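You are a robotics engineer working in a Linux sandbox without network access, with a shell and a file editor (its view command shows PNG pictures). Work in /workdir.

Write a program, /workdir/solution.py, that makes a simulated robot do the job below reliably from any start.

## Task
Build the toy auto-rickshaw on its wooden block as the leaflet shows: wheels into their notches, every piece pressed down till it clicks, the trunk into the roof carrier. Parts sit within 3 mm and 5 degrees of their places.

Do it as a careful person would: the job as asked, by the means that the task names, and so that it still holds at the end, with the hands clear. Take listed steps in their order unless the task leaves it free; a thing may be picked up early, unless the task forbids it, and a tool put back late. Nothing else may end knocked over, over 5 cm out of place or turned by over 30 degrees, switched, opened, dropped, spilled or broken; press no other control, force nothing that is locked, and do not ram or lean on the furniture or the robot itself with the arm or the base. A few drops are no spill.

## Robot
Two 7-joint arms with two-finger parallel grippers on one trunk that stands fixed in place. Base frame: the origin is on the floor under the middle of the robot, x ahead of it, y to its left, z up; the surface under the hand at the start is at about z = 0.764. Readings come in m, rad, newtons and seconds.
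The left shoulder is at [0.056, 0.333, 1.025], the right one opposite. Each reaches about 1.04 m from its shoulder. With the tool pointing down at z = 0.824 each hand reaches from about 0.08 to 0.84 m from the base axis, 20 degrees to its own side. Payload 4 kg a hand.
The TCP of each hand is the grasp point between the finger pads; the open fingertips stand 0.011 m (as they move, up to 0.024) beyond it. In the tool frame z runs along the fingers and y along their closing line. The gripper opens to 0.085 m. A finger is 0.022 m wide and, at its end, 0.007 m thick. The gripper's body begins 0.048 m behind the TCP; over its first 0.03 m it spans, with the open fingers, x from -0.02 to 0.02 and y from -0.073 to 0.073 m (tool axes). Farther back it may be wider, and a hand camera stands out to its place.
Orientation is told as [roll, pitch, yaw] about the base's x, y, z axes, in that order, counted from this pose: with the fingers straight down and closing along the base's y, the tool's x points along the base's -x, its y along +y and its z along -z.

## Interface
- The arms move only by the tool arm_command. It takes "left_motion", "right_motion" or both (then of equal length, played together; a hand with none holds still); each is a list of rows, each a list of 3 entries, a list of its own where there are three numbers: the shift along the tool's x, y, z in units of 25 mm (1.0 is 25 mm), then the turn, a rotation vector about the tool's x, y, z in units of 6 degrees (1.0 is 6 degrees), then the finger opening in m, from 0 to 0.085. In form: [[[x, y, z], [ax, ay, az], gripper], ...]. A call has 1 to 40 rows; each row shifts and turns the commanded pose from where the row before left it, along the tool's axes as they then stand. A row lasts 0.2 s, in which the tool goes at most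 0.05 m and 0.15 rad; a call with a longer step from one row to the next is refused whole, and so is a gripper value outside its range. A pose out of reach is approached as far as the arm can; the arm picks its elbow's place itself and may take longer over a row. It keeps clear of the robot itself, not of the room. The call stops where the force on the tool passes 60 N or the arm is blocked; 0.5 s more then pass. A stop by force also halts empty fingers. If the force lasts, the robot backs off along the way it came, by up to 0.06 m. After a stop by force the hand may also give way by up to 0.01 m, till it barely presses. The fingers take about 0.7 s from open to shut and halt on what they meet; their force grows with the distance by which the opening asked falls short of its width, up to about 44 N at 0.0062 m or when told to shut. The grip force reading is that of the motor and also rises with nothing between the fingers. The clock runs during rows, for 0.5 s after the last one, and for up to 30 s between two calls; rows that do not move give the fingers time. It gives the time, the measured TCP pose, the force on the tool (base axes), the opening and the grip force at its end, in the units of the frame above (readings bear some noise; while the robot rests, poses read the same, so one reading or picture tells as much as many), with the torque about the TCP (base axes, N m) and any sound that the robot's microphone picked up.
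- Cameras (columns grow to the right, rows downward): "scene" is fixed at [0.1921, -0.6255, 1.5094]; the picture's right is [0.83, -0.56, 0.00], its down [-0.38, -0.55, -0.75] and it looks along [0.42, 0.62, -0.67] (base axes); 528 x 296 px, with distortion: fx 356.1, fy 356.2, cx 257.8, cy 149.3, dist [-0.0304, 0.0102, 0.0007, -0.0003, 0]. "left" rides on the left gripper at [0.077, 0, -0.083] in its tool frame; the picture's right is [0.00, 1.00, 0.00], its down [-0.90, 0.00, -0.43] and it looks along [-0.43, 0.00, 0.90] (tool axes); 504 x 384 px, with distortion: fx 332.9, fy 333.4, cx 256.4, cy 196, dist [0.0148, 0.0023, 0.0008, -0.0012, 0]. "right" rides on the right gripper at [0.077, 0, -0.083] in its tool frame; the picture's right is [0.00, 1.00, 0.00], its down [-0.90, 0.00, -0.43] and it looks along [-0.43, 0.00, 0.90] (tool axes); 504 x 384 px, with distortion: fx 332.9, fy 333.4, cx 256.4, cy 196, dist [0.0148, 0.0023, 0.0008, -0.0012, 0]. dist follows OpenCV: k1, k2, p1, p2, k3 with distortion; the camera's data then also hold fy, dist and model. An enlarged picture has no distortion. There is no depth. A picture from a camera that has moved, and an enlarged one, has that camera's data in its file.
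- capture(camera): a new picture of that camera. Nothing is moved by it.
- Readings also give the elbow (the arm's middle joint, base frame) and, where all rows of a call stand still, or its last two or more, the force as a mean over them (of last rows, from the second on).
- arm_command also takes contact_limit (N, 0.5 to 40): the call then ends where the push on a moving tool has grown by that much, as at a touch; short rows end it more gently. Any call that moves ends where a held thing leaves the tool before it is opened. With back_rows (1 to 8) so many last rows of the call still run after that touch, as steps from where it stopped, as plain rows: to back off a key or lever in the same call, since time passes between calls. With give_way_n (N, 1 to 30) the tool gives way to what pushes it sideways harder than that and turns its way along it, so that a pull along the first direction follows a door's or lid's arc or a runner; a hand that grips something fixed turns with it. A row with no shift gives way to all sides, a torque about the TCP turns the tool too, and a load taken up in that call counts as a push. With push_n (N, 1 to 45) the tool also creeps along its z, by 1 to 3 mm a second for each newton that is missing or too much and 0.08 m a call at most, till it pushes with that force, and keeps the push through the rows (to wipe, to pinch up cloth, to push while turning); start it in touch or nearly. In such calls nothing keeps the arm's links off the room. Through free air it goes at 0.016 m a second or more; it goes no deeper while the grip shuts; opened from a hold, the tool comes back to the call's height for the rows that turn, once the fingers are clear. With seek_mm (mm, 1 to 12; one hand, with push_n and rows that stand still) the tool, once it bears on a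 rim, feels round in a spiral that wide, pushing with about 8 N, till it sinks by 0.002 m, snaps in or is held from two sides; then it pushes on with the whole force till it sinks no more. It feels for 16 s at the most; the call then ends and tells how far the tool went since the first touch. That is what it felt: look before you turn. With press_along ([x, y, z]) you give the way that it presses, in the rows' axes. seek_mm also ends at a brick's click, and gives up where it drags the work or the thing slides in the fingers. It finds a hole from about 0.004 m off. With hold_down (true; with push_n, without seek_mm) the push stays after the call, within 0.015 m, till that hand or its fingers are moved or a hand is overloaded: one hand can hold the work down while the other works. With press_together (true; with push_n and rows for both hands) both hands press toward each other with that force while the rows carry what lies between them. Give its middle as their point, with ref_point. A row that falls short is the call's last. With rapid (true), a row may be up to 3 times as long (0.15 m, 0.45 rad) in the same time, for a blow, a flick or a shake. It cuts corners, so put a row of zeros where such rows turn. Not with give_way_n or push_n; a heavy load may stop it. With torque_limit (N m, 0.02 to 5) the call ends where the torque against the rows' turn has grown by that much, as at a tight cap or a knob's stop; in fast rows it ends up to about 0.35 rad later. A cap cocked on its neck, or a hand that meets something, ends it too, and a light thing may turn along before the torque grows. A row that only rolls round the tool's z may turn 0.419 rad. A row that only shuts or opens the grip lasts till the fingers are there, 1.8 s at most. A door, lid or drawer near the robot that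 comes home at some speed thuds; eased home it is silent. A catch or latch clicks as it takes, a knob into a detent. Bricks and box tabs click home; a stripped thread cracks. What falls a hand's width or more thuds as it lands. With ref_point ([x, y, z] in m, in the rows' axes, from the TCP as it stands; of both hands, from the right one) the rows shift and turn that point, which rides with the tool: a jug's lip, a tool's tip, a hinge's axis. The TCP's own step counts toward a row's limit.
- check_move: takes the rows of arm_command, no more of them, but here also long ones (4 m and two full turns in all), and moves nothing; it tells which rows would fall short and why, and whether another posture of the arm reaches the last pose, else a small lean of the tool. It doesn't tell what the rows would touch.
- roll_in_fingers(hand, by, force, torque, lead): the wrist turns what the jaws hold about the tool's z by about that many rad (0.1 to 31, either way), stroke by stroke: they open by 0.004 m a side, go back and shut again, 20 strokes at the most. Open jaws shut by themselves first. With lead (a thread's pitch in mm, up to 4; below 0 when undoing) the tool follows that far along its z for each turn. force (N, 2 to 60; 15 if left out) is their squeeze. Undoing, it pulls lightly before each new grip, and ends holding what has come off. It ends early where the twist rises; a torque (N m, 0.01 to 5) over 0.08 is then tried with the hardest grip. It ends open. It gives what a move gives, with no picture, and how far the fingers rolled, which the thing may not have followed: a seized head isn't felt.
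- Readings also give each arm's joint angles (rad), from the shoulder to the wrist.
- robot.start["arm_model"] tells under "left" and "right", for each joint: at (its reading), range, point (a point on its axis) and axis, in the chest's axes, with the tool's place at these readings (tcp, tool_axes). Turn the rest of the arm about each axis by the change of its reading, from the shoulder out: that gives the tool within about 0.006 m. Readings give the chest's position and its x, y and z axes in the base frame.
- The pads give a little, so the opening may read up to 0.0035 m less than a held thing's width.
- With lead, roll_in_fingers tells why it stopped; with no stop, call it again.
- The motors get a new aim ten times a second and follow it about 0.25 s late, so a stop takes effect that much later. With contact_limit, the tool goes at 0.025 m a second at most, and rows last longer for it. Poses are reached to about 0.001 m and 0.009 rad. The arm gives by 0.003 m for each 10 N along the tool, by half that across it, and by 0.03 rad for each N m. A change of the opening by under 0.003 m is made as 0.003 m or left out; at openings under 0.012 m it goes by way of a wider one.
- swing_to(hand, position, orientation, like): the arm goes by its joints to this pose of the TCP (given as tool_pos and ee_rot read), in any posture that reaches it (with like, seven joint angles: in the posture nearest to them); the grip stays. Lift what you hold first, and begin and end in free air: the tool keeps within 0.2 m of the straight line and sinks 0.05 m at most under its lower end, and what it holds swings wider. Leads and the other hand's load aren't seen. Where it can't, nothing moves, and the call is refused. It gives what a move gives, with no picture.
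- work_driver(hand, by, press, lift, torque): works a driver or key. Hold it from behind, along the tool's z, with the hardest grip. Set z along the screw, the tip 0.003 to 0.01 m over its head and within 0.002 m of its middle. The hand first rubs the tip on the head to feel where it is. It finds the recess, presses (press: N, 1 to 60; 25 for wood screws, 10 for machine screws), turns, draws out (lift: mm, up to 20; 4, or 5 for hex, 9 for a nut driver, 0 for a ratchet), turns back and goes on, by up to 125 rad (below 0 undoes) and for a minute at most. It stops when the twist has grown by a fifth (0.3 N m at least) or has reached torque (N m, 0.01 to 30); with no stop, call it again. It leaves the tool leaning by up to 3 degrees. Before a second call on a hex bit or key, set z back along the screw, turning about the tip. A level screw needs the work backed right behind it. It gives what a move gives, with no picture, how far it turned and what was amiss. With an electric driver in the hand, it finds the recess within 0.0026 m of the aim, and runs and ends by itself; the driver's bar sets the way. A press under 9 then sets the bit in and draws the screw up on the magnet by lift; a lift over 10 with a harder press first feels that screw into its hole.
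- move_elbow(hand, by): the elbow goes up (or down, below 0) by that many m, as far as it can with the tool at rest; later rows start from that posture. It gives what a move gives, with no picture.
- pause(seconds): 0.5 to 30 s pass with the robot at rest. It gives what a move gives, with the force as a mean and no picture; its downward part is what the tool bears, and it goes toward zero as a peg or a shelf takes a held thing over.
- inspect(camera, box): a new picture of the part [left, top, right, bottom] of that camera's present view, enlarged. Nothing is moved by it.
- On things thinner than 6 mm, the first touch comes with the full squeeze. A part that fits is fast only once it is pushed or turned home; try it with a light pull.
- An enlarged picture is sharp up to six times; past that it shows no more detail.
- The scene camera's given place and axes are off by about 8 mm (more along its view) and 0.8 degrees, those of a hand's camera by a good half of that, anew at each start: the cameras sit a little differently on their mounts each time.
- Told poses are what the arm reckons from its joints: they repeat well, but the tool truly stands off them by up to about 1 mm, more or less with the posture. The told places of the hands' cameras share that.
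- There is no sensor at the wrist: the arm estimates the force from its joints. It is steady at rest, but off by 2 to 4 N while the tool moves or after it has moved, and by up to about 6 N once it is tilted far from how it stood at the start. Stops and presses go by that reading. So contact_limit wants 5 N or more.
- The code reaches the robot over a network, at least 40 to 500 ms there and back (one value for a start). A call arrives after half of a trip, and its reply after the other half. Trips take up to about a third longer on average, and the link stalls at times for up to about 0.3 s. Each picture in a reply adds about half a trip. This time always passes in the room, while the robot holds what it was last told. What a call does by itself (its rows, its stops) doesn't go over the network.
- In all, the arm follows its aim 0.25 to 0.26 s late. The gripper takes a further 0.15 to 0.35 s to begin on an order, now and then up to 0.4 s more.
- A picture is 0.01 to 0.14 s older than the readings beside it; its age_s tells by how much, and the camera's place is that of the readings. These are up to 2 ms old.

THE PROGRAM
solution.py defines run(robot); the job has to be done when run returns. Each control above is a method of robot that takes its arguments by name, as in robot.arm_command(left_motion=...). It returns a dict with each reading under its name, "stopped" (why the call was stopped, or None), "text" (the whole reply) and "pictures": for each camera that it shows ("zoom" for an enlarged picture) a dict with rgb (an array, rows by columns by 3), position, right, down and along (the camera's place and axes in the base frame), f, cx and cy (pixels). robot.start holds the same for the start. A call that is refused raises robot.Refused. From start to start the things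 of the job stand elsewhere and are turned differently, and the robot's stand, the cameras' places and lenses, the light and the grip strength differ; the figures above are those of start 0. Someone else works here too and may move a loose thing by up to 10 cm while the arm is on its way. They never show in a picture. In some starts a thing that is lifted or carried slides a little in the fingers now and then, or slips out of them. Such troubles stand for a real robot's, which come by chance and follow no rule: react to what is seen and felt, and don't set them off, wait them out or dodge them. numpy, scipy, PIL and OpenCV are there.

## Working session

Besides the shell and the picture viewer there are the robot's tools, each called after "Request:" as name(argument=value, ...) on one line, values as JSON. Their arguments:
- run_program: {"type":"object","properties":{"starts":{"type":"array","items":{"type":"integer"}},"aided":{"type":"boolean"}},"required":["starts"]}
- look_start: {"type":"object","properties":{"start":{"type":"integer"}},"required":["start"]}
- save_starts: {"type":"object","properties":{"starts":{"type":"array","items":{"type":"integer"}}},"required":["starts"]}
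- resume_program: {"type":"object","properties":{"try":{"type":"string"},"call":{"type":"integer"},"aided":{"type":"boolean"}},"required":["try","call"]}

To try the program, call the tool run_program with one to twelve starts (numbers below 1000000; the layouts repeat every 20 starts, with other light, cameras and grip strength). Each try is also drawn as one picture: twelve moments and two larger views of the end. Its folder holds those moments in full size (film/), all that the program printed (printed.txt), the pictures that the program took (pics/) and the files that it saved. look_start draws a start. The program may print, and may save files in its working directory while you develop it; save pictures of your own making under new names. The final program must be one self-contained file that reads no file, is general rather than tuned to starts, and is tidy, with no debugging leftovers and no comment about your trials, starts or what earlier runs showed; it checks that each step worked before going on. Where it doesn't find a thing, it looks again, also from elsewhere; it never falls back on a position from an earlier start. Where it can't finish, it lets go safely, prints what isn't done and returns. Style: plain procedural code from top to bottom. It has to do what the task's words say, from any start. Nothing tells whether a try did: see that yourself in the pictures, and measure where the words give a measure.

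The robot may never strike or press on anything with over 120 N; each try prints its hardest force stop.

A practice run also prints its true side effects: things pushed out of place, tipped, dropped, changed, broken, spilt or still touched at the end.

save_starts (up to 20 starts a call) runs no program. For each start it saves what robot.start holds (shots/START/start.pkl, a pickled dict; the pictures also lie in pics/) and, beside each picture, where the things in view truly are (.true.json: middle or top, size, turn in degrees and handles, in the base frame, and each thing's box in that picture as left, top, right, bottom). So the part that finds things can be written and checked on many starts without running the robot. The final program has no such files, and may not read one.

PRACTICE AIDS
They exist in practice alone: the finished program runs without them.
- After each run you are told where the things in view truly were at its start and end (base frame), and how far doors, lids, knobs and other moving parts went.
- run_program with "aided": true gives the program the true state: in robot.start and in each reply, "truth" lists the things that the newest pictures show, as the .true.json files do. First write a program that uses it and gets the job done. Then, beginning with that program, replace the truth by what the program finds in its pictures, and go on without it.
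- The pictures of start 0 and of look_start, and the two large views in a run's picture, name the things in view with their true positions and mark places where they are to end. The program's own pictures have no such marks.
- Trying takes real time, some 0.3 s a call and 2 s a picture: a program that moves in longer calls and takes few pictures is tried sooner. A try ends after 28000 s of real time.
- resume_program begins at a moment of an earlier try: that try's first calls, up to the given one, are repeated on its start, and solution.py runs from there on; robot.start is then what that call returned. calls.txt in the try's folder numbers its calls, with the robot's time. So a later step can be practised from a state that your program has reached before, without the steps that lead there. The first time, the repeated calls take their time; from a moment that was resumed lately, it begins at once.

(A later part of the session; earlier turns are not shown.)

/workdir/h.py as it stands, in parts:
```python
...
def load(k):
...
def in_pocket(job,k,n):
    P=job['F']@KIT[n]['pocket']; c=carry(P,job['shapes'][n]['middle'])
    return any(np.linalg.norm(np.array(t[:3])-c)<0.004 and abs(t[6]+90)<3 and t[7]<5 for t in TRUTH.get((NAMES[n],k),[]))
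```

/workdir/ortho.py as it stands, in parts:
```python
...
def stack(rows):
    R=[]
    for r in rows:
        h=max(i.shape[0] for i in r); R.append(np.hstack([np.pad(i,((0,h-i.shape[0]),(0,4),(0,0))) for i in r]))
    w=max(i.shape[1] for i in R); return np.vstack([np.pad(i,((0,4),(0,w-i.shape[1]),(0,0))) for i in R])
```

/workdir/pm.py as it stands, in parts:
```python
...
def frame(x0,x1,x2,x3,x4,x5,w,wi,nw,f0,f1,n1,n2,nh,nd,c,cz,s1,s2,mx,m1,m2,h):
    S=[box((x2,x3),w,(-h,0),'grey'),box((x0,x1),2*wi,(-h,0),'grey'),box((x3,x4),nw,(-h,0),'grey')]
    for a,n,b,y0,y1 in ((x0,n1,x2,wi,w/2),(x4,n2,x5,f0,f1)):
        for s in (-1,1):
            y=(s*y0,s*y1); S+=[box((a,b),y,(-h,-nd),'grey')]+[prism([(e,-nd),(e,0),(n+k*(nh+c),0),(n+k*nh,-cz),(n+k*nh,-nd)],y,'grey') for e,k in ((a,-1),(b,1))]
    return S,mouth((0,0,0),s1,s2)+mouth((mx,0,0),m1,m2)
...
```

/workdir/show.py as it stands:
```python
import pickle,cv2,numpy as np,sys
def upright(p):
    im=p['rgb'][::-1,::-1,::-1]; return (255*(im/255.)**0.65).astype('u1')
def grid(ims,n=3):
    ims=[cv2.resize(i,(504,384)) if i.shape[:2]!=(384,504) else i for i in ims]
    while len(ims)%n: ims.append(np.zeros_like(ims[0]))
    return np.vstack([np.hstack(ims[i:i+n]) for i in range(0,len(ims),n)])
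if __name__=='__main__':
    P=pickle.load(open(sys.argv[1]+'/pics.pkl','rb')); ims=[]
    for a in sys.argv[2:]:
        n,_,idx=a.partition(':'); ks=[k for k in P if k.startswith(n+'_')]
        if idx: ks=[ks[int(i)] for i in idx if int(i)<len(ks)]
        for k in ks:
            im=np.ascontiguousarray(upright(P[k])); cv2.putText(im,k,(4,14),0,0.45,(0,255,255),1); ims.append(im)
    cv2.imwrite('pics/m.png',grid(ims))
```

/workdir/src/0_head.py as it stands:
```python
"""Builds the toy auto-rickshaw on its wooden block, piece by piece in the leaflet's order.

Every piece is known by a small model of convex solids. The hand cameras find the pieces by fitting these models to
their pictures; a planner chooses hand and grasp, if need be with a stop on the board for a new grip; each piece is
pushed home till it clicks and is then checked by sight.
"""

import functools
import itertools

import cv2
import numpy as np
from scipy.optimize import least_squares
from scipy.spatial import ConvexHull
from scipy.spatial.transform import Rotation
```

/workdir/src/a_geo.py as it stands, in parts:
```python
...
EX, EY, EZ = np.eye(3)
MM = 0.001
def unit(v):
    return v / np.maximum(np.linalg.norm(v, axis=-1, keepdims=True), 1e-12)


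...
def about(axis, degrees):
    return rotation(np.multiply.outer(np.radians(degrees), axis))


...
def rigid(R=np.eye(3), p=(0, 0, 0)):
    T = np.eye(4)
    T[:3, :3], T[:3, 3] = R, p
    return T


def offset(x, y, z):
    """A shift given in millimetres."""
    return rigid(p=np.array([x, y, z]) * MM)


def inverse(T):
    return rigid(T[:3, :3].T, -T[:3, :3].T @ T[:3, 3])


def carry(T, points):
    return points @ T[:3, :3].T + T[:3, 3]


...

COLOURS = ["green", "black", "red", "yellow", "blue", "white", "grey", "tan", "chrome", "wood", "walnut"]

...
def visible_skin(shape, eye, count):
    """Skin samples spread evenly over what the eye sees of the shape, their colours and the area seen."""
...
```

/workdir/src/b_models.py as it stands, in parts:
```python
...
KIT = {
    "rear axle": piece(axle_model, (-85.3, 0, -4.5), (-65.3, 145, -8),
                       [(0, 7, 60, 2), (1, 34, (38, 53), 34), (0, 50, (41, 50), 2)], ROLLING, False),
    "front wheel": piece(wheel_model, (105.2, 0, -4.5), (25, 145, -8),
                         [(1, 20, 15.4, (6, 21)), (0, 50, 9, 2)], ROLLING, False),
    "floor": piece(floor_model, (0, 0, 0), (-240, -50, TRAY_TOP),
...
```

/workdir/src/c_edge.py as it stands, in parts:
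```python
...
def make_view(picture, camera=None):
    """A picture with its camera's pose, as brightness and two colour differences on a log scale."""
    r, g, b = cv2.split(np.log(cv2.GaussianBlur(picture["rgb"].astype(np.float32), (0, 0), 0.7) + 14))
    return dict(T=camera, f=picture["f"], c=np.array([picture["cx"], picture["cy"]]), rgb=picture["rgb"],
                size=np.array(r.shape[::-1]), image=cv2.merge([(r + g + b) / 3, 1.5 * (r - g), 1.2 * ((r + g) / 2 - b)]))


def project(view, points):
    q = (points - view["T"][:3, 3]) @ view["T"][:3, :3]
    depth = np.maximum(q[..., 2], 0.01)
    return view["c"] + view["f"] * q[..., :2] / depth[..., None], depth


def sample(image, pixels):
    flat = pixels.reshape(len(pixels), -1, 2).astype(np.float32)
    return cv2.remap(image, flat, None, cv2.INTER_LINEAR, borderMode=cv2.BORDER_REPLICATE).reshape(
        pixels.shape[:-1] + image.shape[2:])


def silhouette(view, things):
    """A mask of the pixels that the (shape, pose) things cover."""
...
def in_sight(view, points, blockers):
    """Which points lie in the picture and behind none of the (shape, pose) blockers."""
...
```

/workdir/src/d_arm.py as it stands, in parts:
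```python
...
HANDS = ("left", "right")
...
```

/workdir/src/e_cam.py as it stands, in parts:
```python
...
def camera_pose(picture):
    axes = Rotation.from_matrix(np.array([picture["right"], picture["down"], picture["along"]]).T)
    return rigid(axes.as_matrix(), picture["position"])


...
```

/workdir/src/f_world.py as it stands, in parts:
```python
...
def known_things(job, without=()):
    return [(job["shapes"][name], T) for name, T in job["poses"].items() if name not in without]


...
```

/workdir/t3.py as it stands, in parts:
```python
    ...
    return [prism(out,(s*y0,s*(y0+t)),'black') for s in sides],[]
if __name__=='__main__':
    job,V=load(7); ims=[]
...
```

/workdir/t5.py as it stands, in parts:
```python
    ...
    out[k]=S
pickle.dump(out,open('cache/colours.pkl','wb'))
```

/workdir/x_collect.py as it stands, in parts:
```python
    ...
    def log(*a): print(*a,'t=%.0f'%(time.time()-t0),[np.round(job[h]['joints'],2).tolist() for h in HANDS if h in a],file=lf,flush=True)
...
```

View /workdir/pics/m.png

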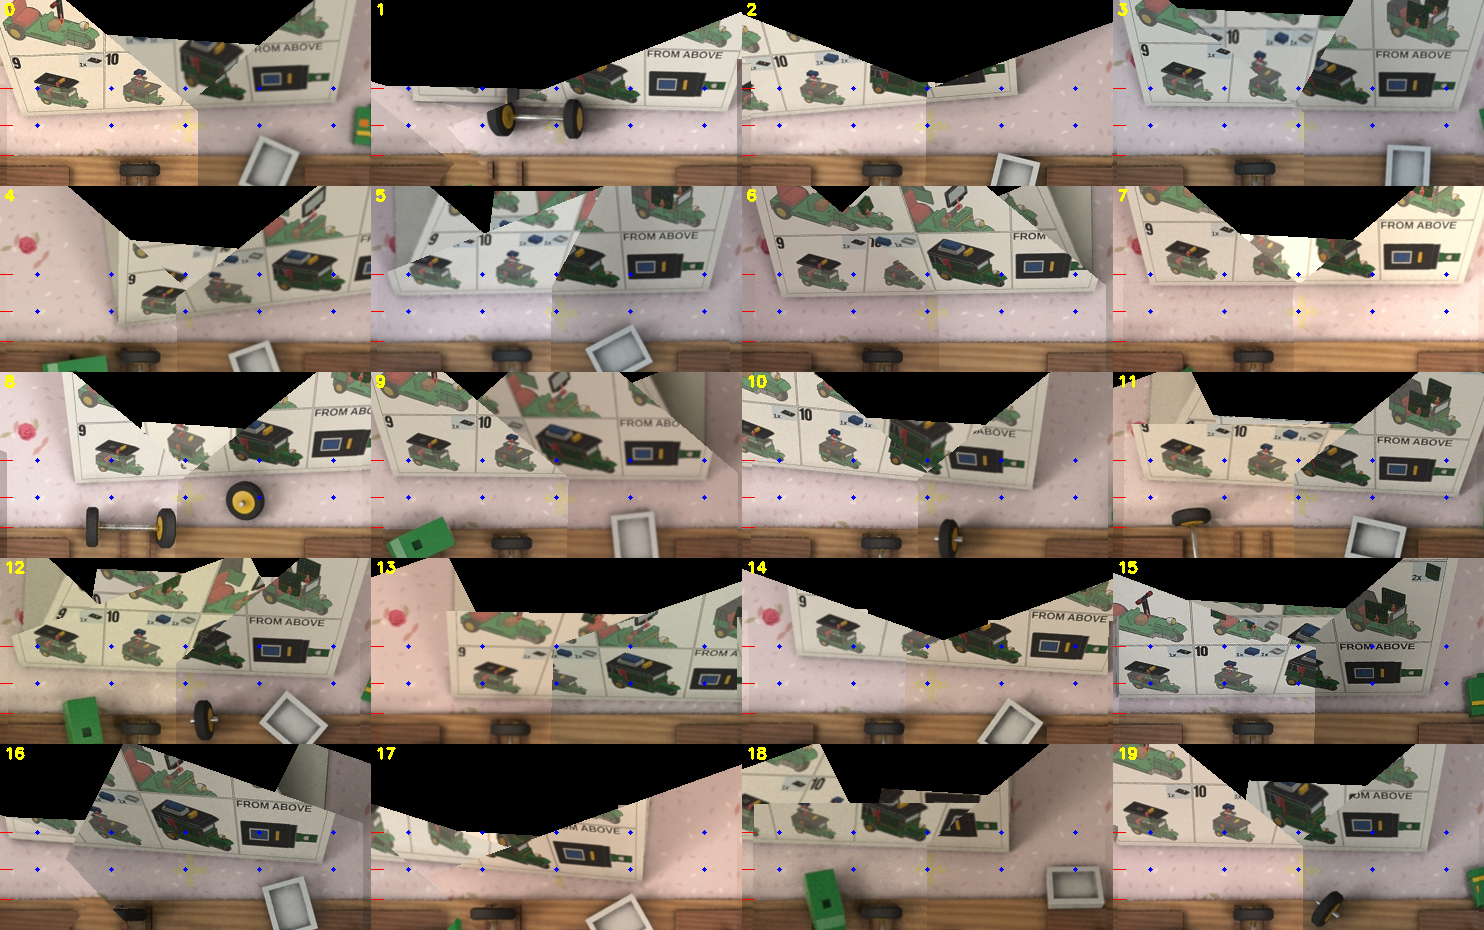

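```bash
cd /workdir && cat > t8.py <<'EOF'
from h import *
import json
def rectify(v,L,free=True):
    X,S=np.meshgrid(np.arange(-240,240,0.65),np.arange(330,-20,-0.65)); W=carry(L,np.stack([X,0*X,S],-1)*MM)
    px=project(v,W)[0]; ok=((px>0)&(px<v['size']-1)).all(2)
    im=(sample(v['rgb'],px)*ok[...,None])[...,::-1].astype('u1').copy()
    for x in range(-200,201,100):
        for s in range(0,301,50): cv2.circle(im,(int((x+240)/0.65),int((330-s)/0.65)),2,(255,0,0),-1)
    return im
k=3; job,V=load(k); F=job['F']; ims=[]
L=F@offset(3,276,-41)@rigid(about(EZ,-0.7)@about(EX,-30))
for n in('first/full','surveyleft1/full','surveyright1/full'): ims.append(rectify(V[n],L))
st=pickle.load(open(f'shots/{k}/start.pkl','rb'))
p=st['pictures']['scene']; ims.append(rectify(make_view(p,camera_pose(p)),L))
cv2.imwrite('pics/m.png',np.vstack([np.hstack(ims[:2]),np.hstack(ims[2:])]))
EOF
python t8.py
```

```text
(no output)
```

View /workdir/pics/m.png

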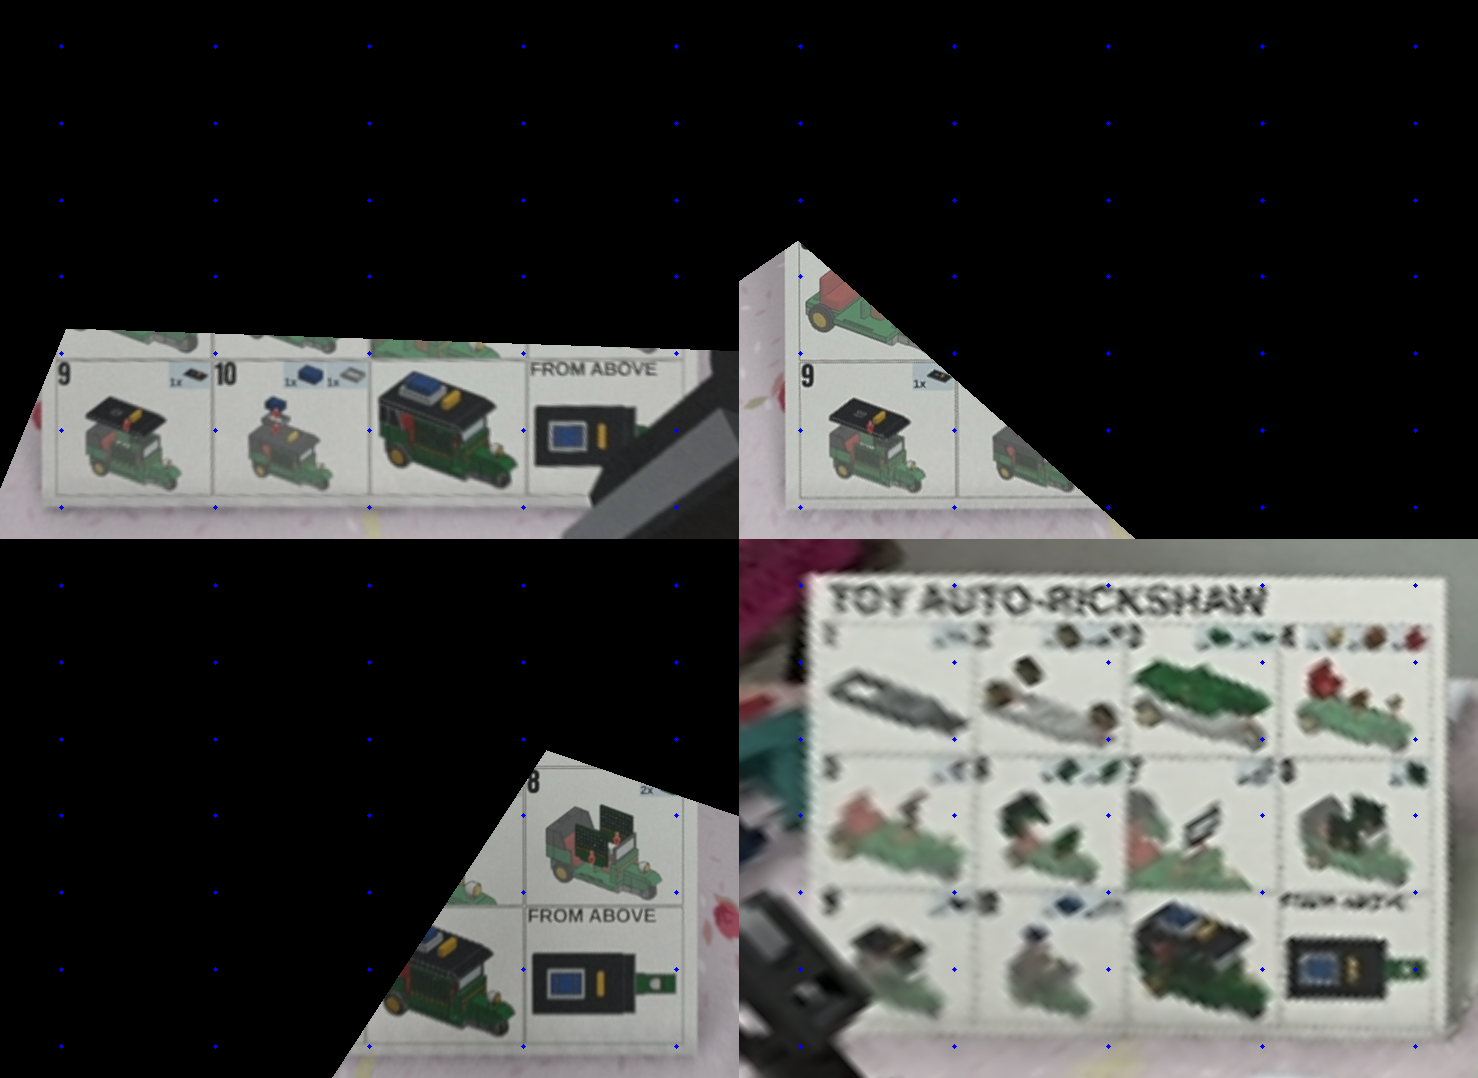

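```bash
cd /workdir
cat > t6.py <<'EOF'
from h import *
C=pickle.load(open('cache/colours.pkl','rb'))
from collections import defaultdict
A=defaultdict(list)
for k,S in C.items():
    for h in HANDS:
        g=np.median(np.vstack([x for m,n,c,x in S if n=='frame' and m.startswith('cal'+h)]),0); g[0]=0
        for m,n,c,x in S:
            if m.startswith('survey'+h) and not m.endswith('full'):
                for q in set(c): A[COLOURS[q]].append(x[c==q]-g)
ims=[]
for q in COLOURS:
    x=np.vstack(A[q]); 
    a=np.histogram2d(x[:,2],x[:,1],bins=(180,180),range=((-1.2,2.4),(-1.6,2.0)))[0][::-1]
    r=np.hypot(x[:,1],x[:,2]); b=np.histogram2d(x[:,0],r,bins=(180,180),range=((2.6,5.7),(0,2.4)))[0][::-1]
    im=np.hstack([np.log1p(a/a.max()*100),np.log1p(b/b.max()*100)])/np.log(101)*255
    im=cv2.cvtColor(im.astype('u1'),cv2.COLOR_GRAY2BGR); cv2.circle(im,(80,120),2,(0,0,255),-1); cv2.putText(im,q,(4,14),0,0.5,(0,255,255),1); cv2.rectangle(im,(0,0),(359,179),(90,0,0)); ims.append(im)
    m=np.median(x,0); u=np.ones(len(x),bool)
    for it in range(8):
        m=x[u].mean(0); S=np.cov(x[u].T); d=((x-m)@np.linalg.inv(S)*(x-m)).sum(1); u=d<np.quantile(d,0.75)
    ch=m[1:]/np.linalg.norm(m[1:]); y=np.c_[x[u,0],x[u,1:]@ch,x[u,1:]@[-ch[1],ch[0]]]
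    print(q,len(x),m,y.std(0)*1.3,np.corrcoef(y.T)[0,1].round(2))
ims.append(ims[0]*0)
cv2.imwrite('pics/m.png',np.vstack([np.hstack(ims[i:i+4]) for i in range(0,12,4)]))
EOF
python t6.py
```

```text
green 35501 [ 4.4  -0.84  0.23] [0.49 0.39 0.2 ] -0.23
black 41161 [4.23 0.06 0.04] [0.34 0.07 0.02] -0.46
red 15725 [4.34 1.34 0.62] [0.39 0.29 0.04] -0.54
yellow 3439 [4.32 0.38 1.3 ] [0.35 0.55 0.14] 0.28
blue 5808 [ 4.63 -0.46 -0.64] [0.3  0.2  0.04] -0.61
white 4644 [5.22 0.02 0.02] [0.32 0.02 0.01] -0.15
grey 13266 [ 5.03 -0.   -0.  ] [0.19 0.01 0.01] -0.13
tan 4316 [4.76 0.53 0.61] [0.13 0.13 0.03] -0.77
chrome 7762 [4.83 0.14 0.18] [0.52 0.31 0.05] -0.86
wood 13433 [4.72 0.39 0.51] [0.21 0.04 0.02] 0.05
walnut 16856 [4.48 0.44 0.44] [0.18 0.07 0.02] 0.15
```

View /workdir/pics/m.png

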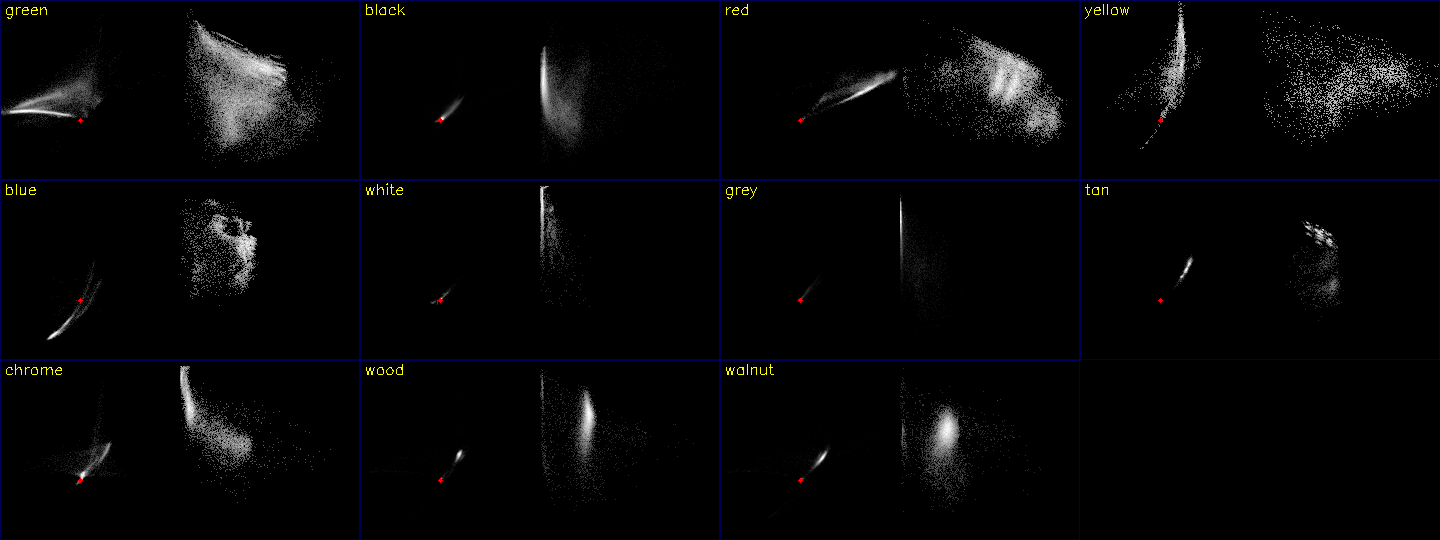

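```bash
cd /workdir && cat > src/f_colour.py <<'EOF'
# ---------------------------------------------------------------- colours

# For each colour: brightness and its spread, hue (the two colour differences), spread along and across that hue.
PAINTS = dict(green=(4.3, 0.5, -0.92, 0.18, 0.38, 0.13), black=(4.0, 0.45, 0.06, 0.05, 0.1, 0.05),
              red=(4.3, 0.45, 1.3, 0.61, 0.33, 0.08), yellow=(4.4, 0.45, 0.4, 1.55, 0.5, 0.16),
              blue=(4.6, 0.45, -0.46, -0.62, 0.2, 0.08), white=(5.25, 0.3, 0.01, 0.02, 0.05, 0.04),
              grey=(4.9, 0.4, 0.01, 0.01, 0.06, 0.04), tan=(4.6, 0.4, 0.58, 0.68, 0.15, 0.05),
              chrome=(4.9, 0.5, 0.15, 0.18, 0.3, 0.08), wood=(4.7, 0.3, 0.39, 0.51, 0.07, 0.04),
              walnut=(4.45, 0.3, 0.44, 0.44, 0.1, 0.04), paper=(5.25, 0.25, 0.04, 0.12, 0.06, 0.04))
COLOUR_LOW, COLOUR_STEP, COLOUR_BINS = np.array([2.6, -1.8, -1.3]), np.array([0.25, 0.04, 0.04]), np.array([13, 100, 100])


def colour_bins(arm, colours):
    cell = np.clip(((colours - arm["cast"] - COLOUR_LOW) / COLOUR_STEP).astype(int), 0, COLOUR_BINS - 1)
    return np.ravel_multi_index(np.moveaxis(cell, -1, 0), COLOUR_BINS)


def learn_cast(job, hand, views):
    """Takes the camera's colour cast from the grey frame."""
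    shape, T = job["shapes"]["frame"], job["poses"]["frame"]
    seen = []
    for view in views:
        points = carry(T, visible_skin(shape, carry(inverse(T), view["T"][:3, 3]), 200)[0])
        seen.append(sample(view["image"], project(view, points[in_sight(view, points, [])])[0]))
    job[hand]["cast"] = np.median(np.vstack(seen), 0) * [0, 1, 1]


def ground_of(job, view):
    """For each pixel: 0 where it shows the board or what lies on it, 1 beside the board, 2 under a known thing."""
    ground = 1 - silhouette(view, [(job["shapes"]["board"], job["poses"]["board"])])
    ground[silhouette(view, known_things(job, ["board"])) >= view["free"]] = 2
    return ground


def learn_backdrop(job, hand, views):
    """Tabulates, on and beside the board, how much each pixel colour speaks for each paint (from -1 to 1)."""
    arm = job[hand]
    counts = np.zeros(3 * COLOUR_BINS.prod())
    for view in views:
        cells = colour_bins(arm, view["image"]) + ground_of(job, view).astype(int) * COLOUR_BINS.prod()
        counts += np.bincount(cells.ravel(), minlength=len(counts))
    counts = gaussian_filter(counts.reshape(3, *COLOUR_BINS)[:2], (0, 1.2, 0.8, 0.8)).reshape(2, -1)
    usual = counts / counts.sum(1, keepdims=True) + 0.03 / COLOUR_BINS.prod()
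    light, *hue = (np.indices(COLOUR_BINS).reshape(3, -1) + 0.5) * COLOUR_STEP[:, None] + COLOUR_LOW[:, None]
    table = []
    for colour in COLOURS:
        level, spread, a, b, along, across = PAINTS[colour]
        u, v = unit(np.array([[a, b], [-b, a]])) @ (np.array(hue) - [[a], [b]])
        paint = np.exp(-0.5 * (((light - level) / spread) ** 2 + (u / along) ** 2 + (v / across) ** 2))
        table.append(np.minimum(np.log10(0.1 + paint / paint.sum() / usual), 1))
    arm["evidence"] = np.array(table, np.float32)


def colour_evidence(job, view, pixels, paints, colours=None):
    """How much the view's pixels speak for the paints."""
    arm = job[view["hand"]]
    if "beside" not in view:
        view["beside"] = 1 - silhouette(view, [(job["shapes"]["board"], job["poses"]["board"])])
    colours = sample(view["image"], pixels) if colours is None else colours
    return arm["evidence"][paints, sample(view["beside"], pixels), colour_bins(arm, colours)]
EOF
sed -i 's/^from scipy.optimize import least_squares/from scipy.ndimage import gaussian_filter\nfrom scipy.optimize import least_squares/' src/0_head.py
sed -i 's/"chrome", "wood", "walnut"\]/"chrome", "wood", "walnut", "paper"]/' src/a_geo.py
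cat > t9.py <<'EOF'
from h import *
def prep(k):
    job,V=load(k); F=job['F']; job['poses']['board']=F
    job['poses'].update({n:F@KIT[n]['pocket'] for n in KIT if in_pocket(job,k,n)})
    for h in HANDS:
        learn_cast(job,h,[v for n,v in V.items() if n.startswith('cal'+h)])
        learn_backdrop(job,h,[v for n,v in V.items() if n.startswith('survey'+h) and n.endswith('full')])
    return job,V
if __name__=='__main__':
    ims=[]
    for k,n,cs in((0,'surveyleft2/full',('tan','red','black')),(8,'surveyleft2/full',('tan','chrome','yellow')),(5,'surveyright1/full',('white','black','paper')),(11,'surveyleft2/full',('tan','green','chrome'))):
        job,V=prep(k); v=V[n]; px=np.stack(np.meshgrid(np.arange(v['size'][0]),np.arange(v['size'][1])),-1)
        ims.append(v['rgb'][...,::-1])
        for c in cs:
            e=colour_evidence(job,v,px,COLOURS.index(c)); im=cv2.cvtColor(((e+1)*127).astype('u1'),cv2.COLOR_GRAY2BGR); im[ground_of(job,v)==2,0]=120; cv2.putText(im,c,(4,14),0,0.6,(0,255,255),2); ims.append(im)
    cv2.imwrite('pics/m.png',cv2.resize(grid(ims,4),None,fx=.75,fy=.75,interpolation=cv2.INTER_AREA))
EOF
time python t9.py
```

```text
real	0m3.908s
user	0m4.113s
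sys	0m0.565s
```

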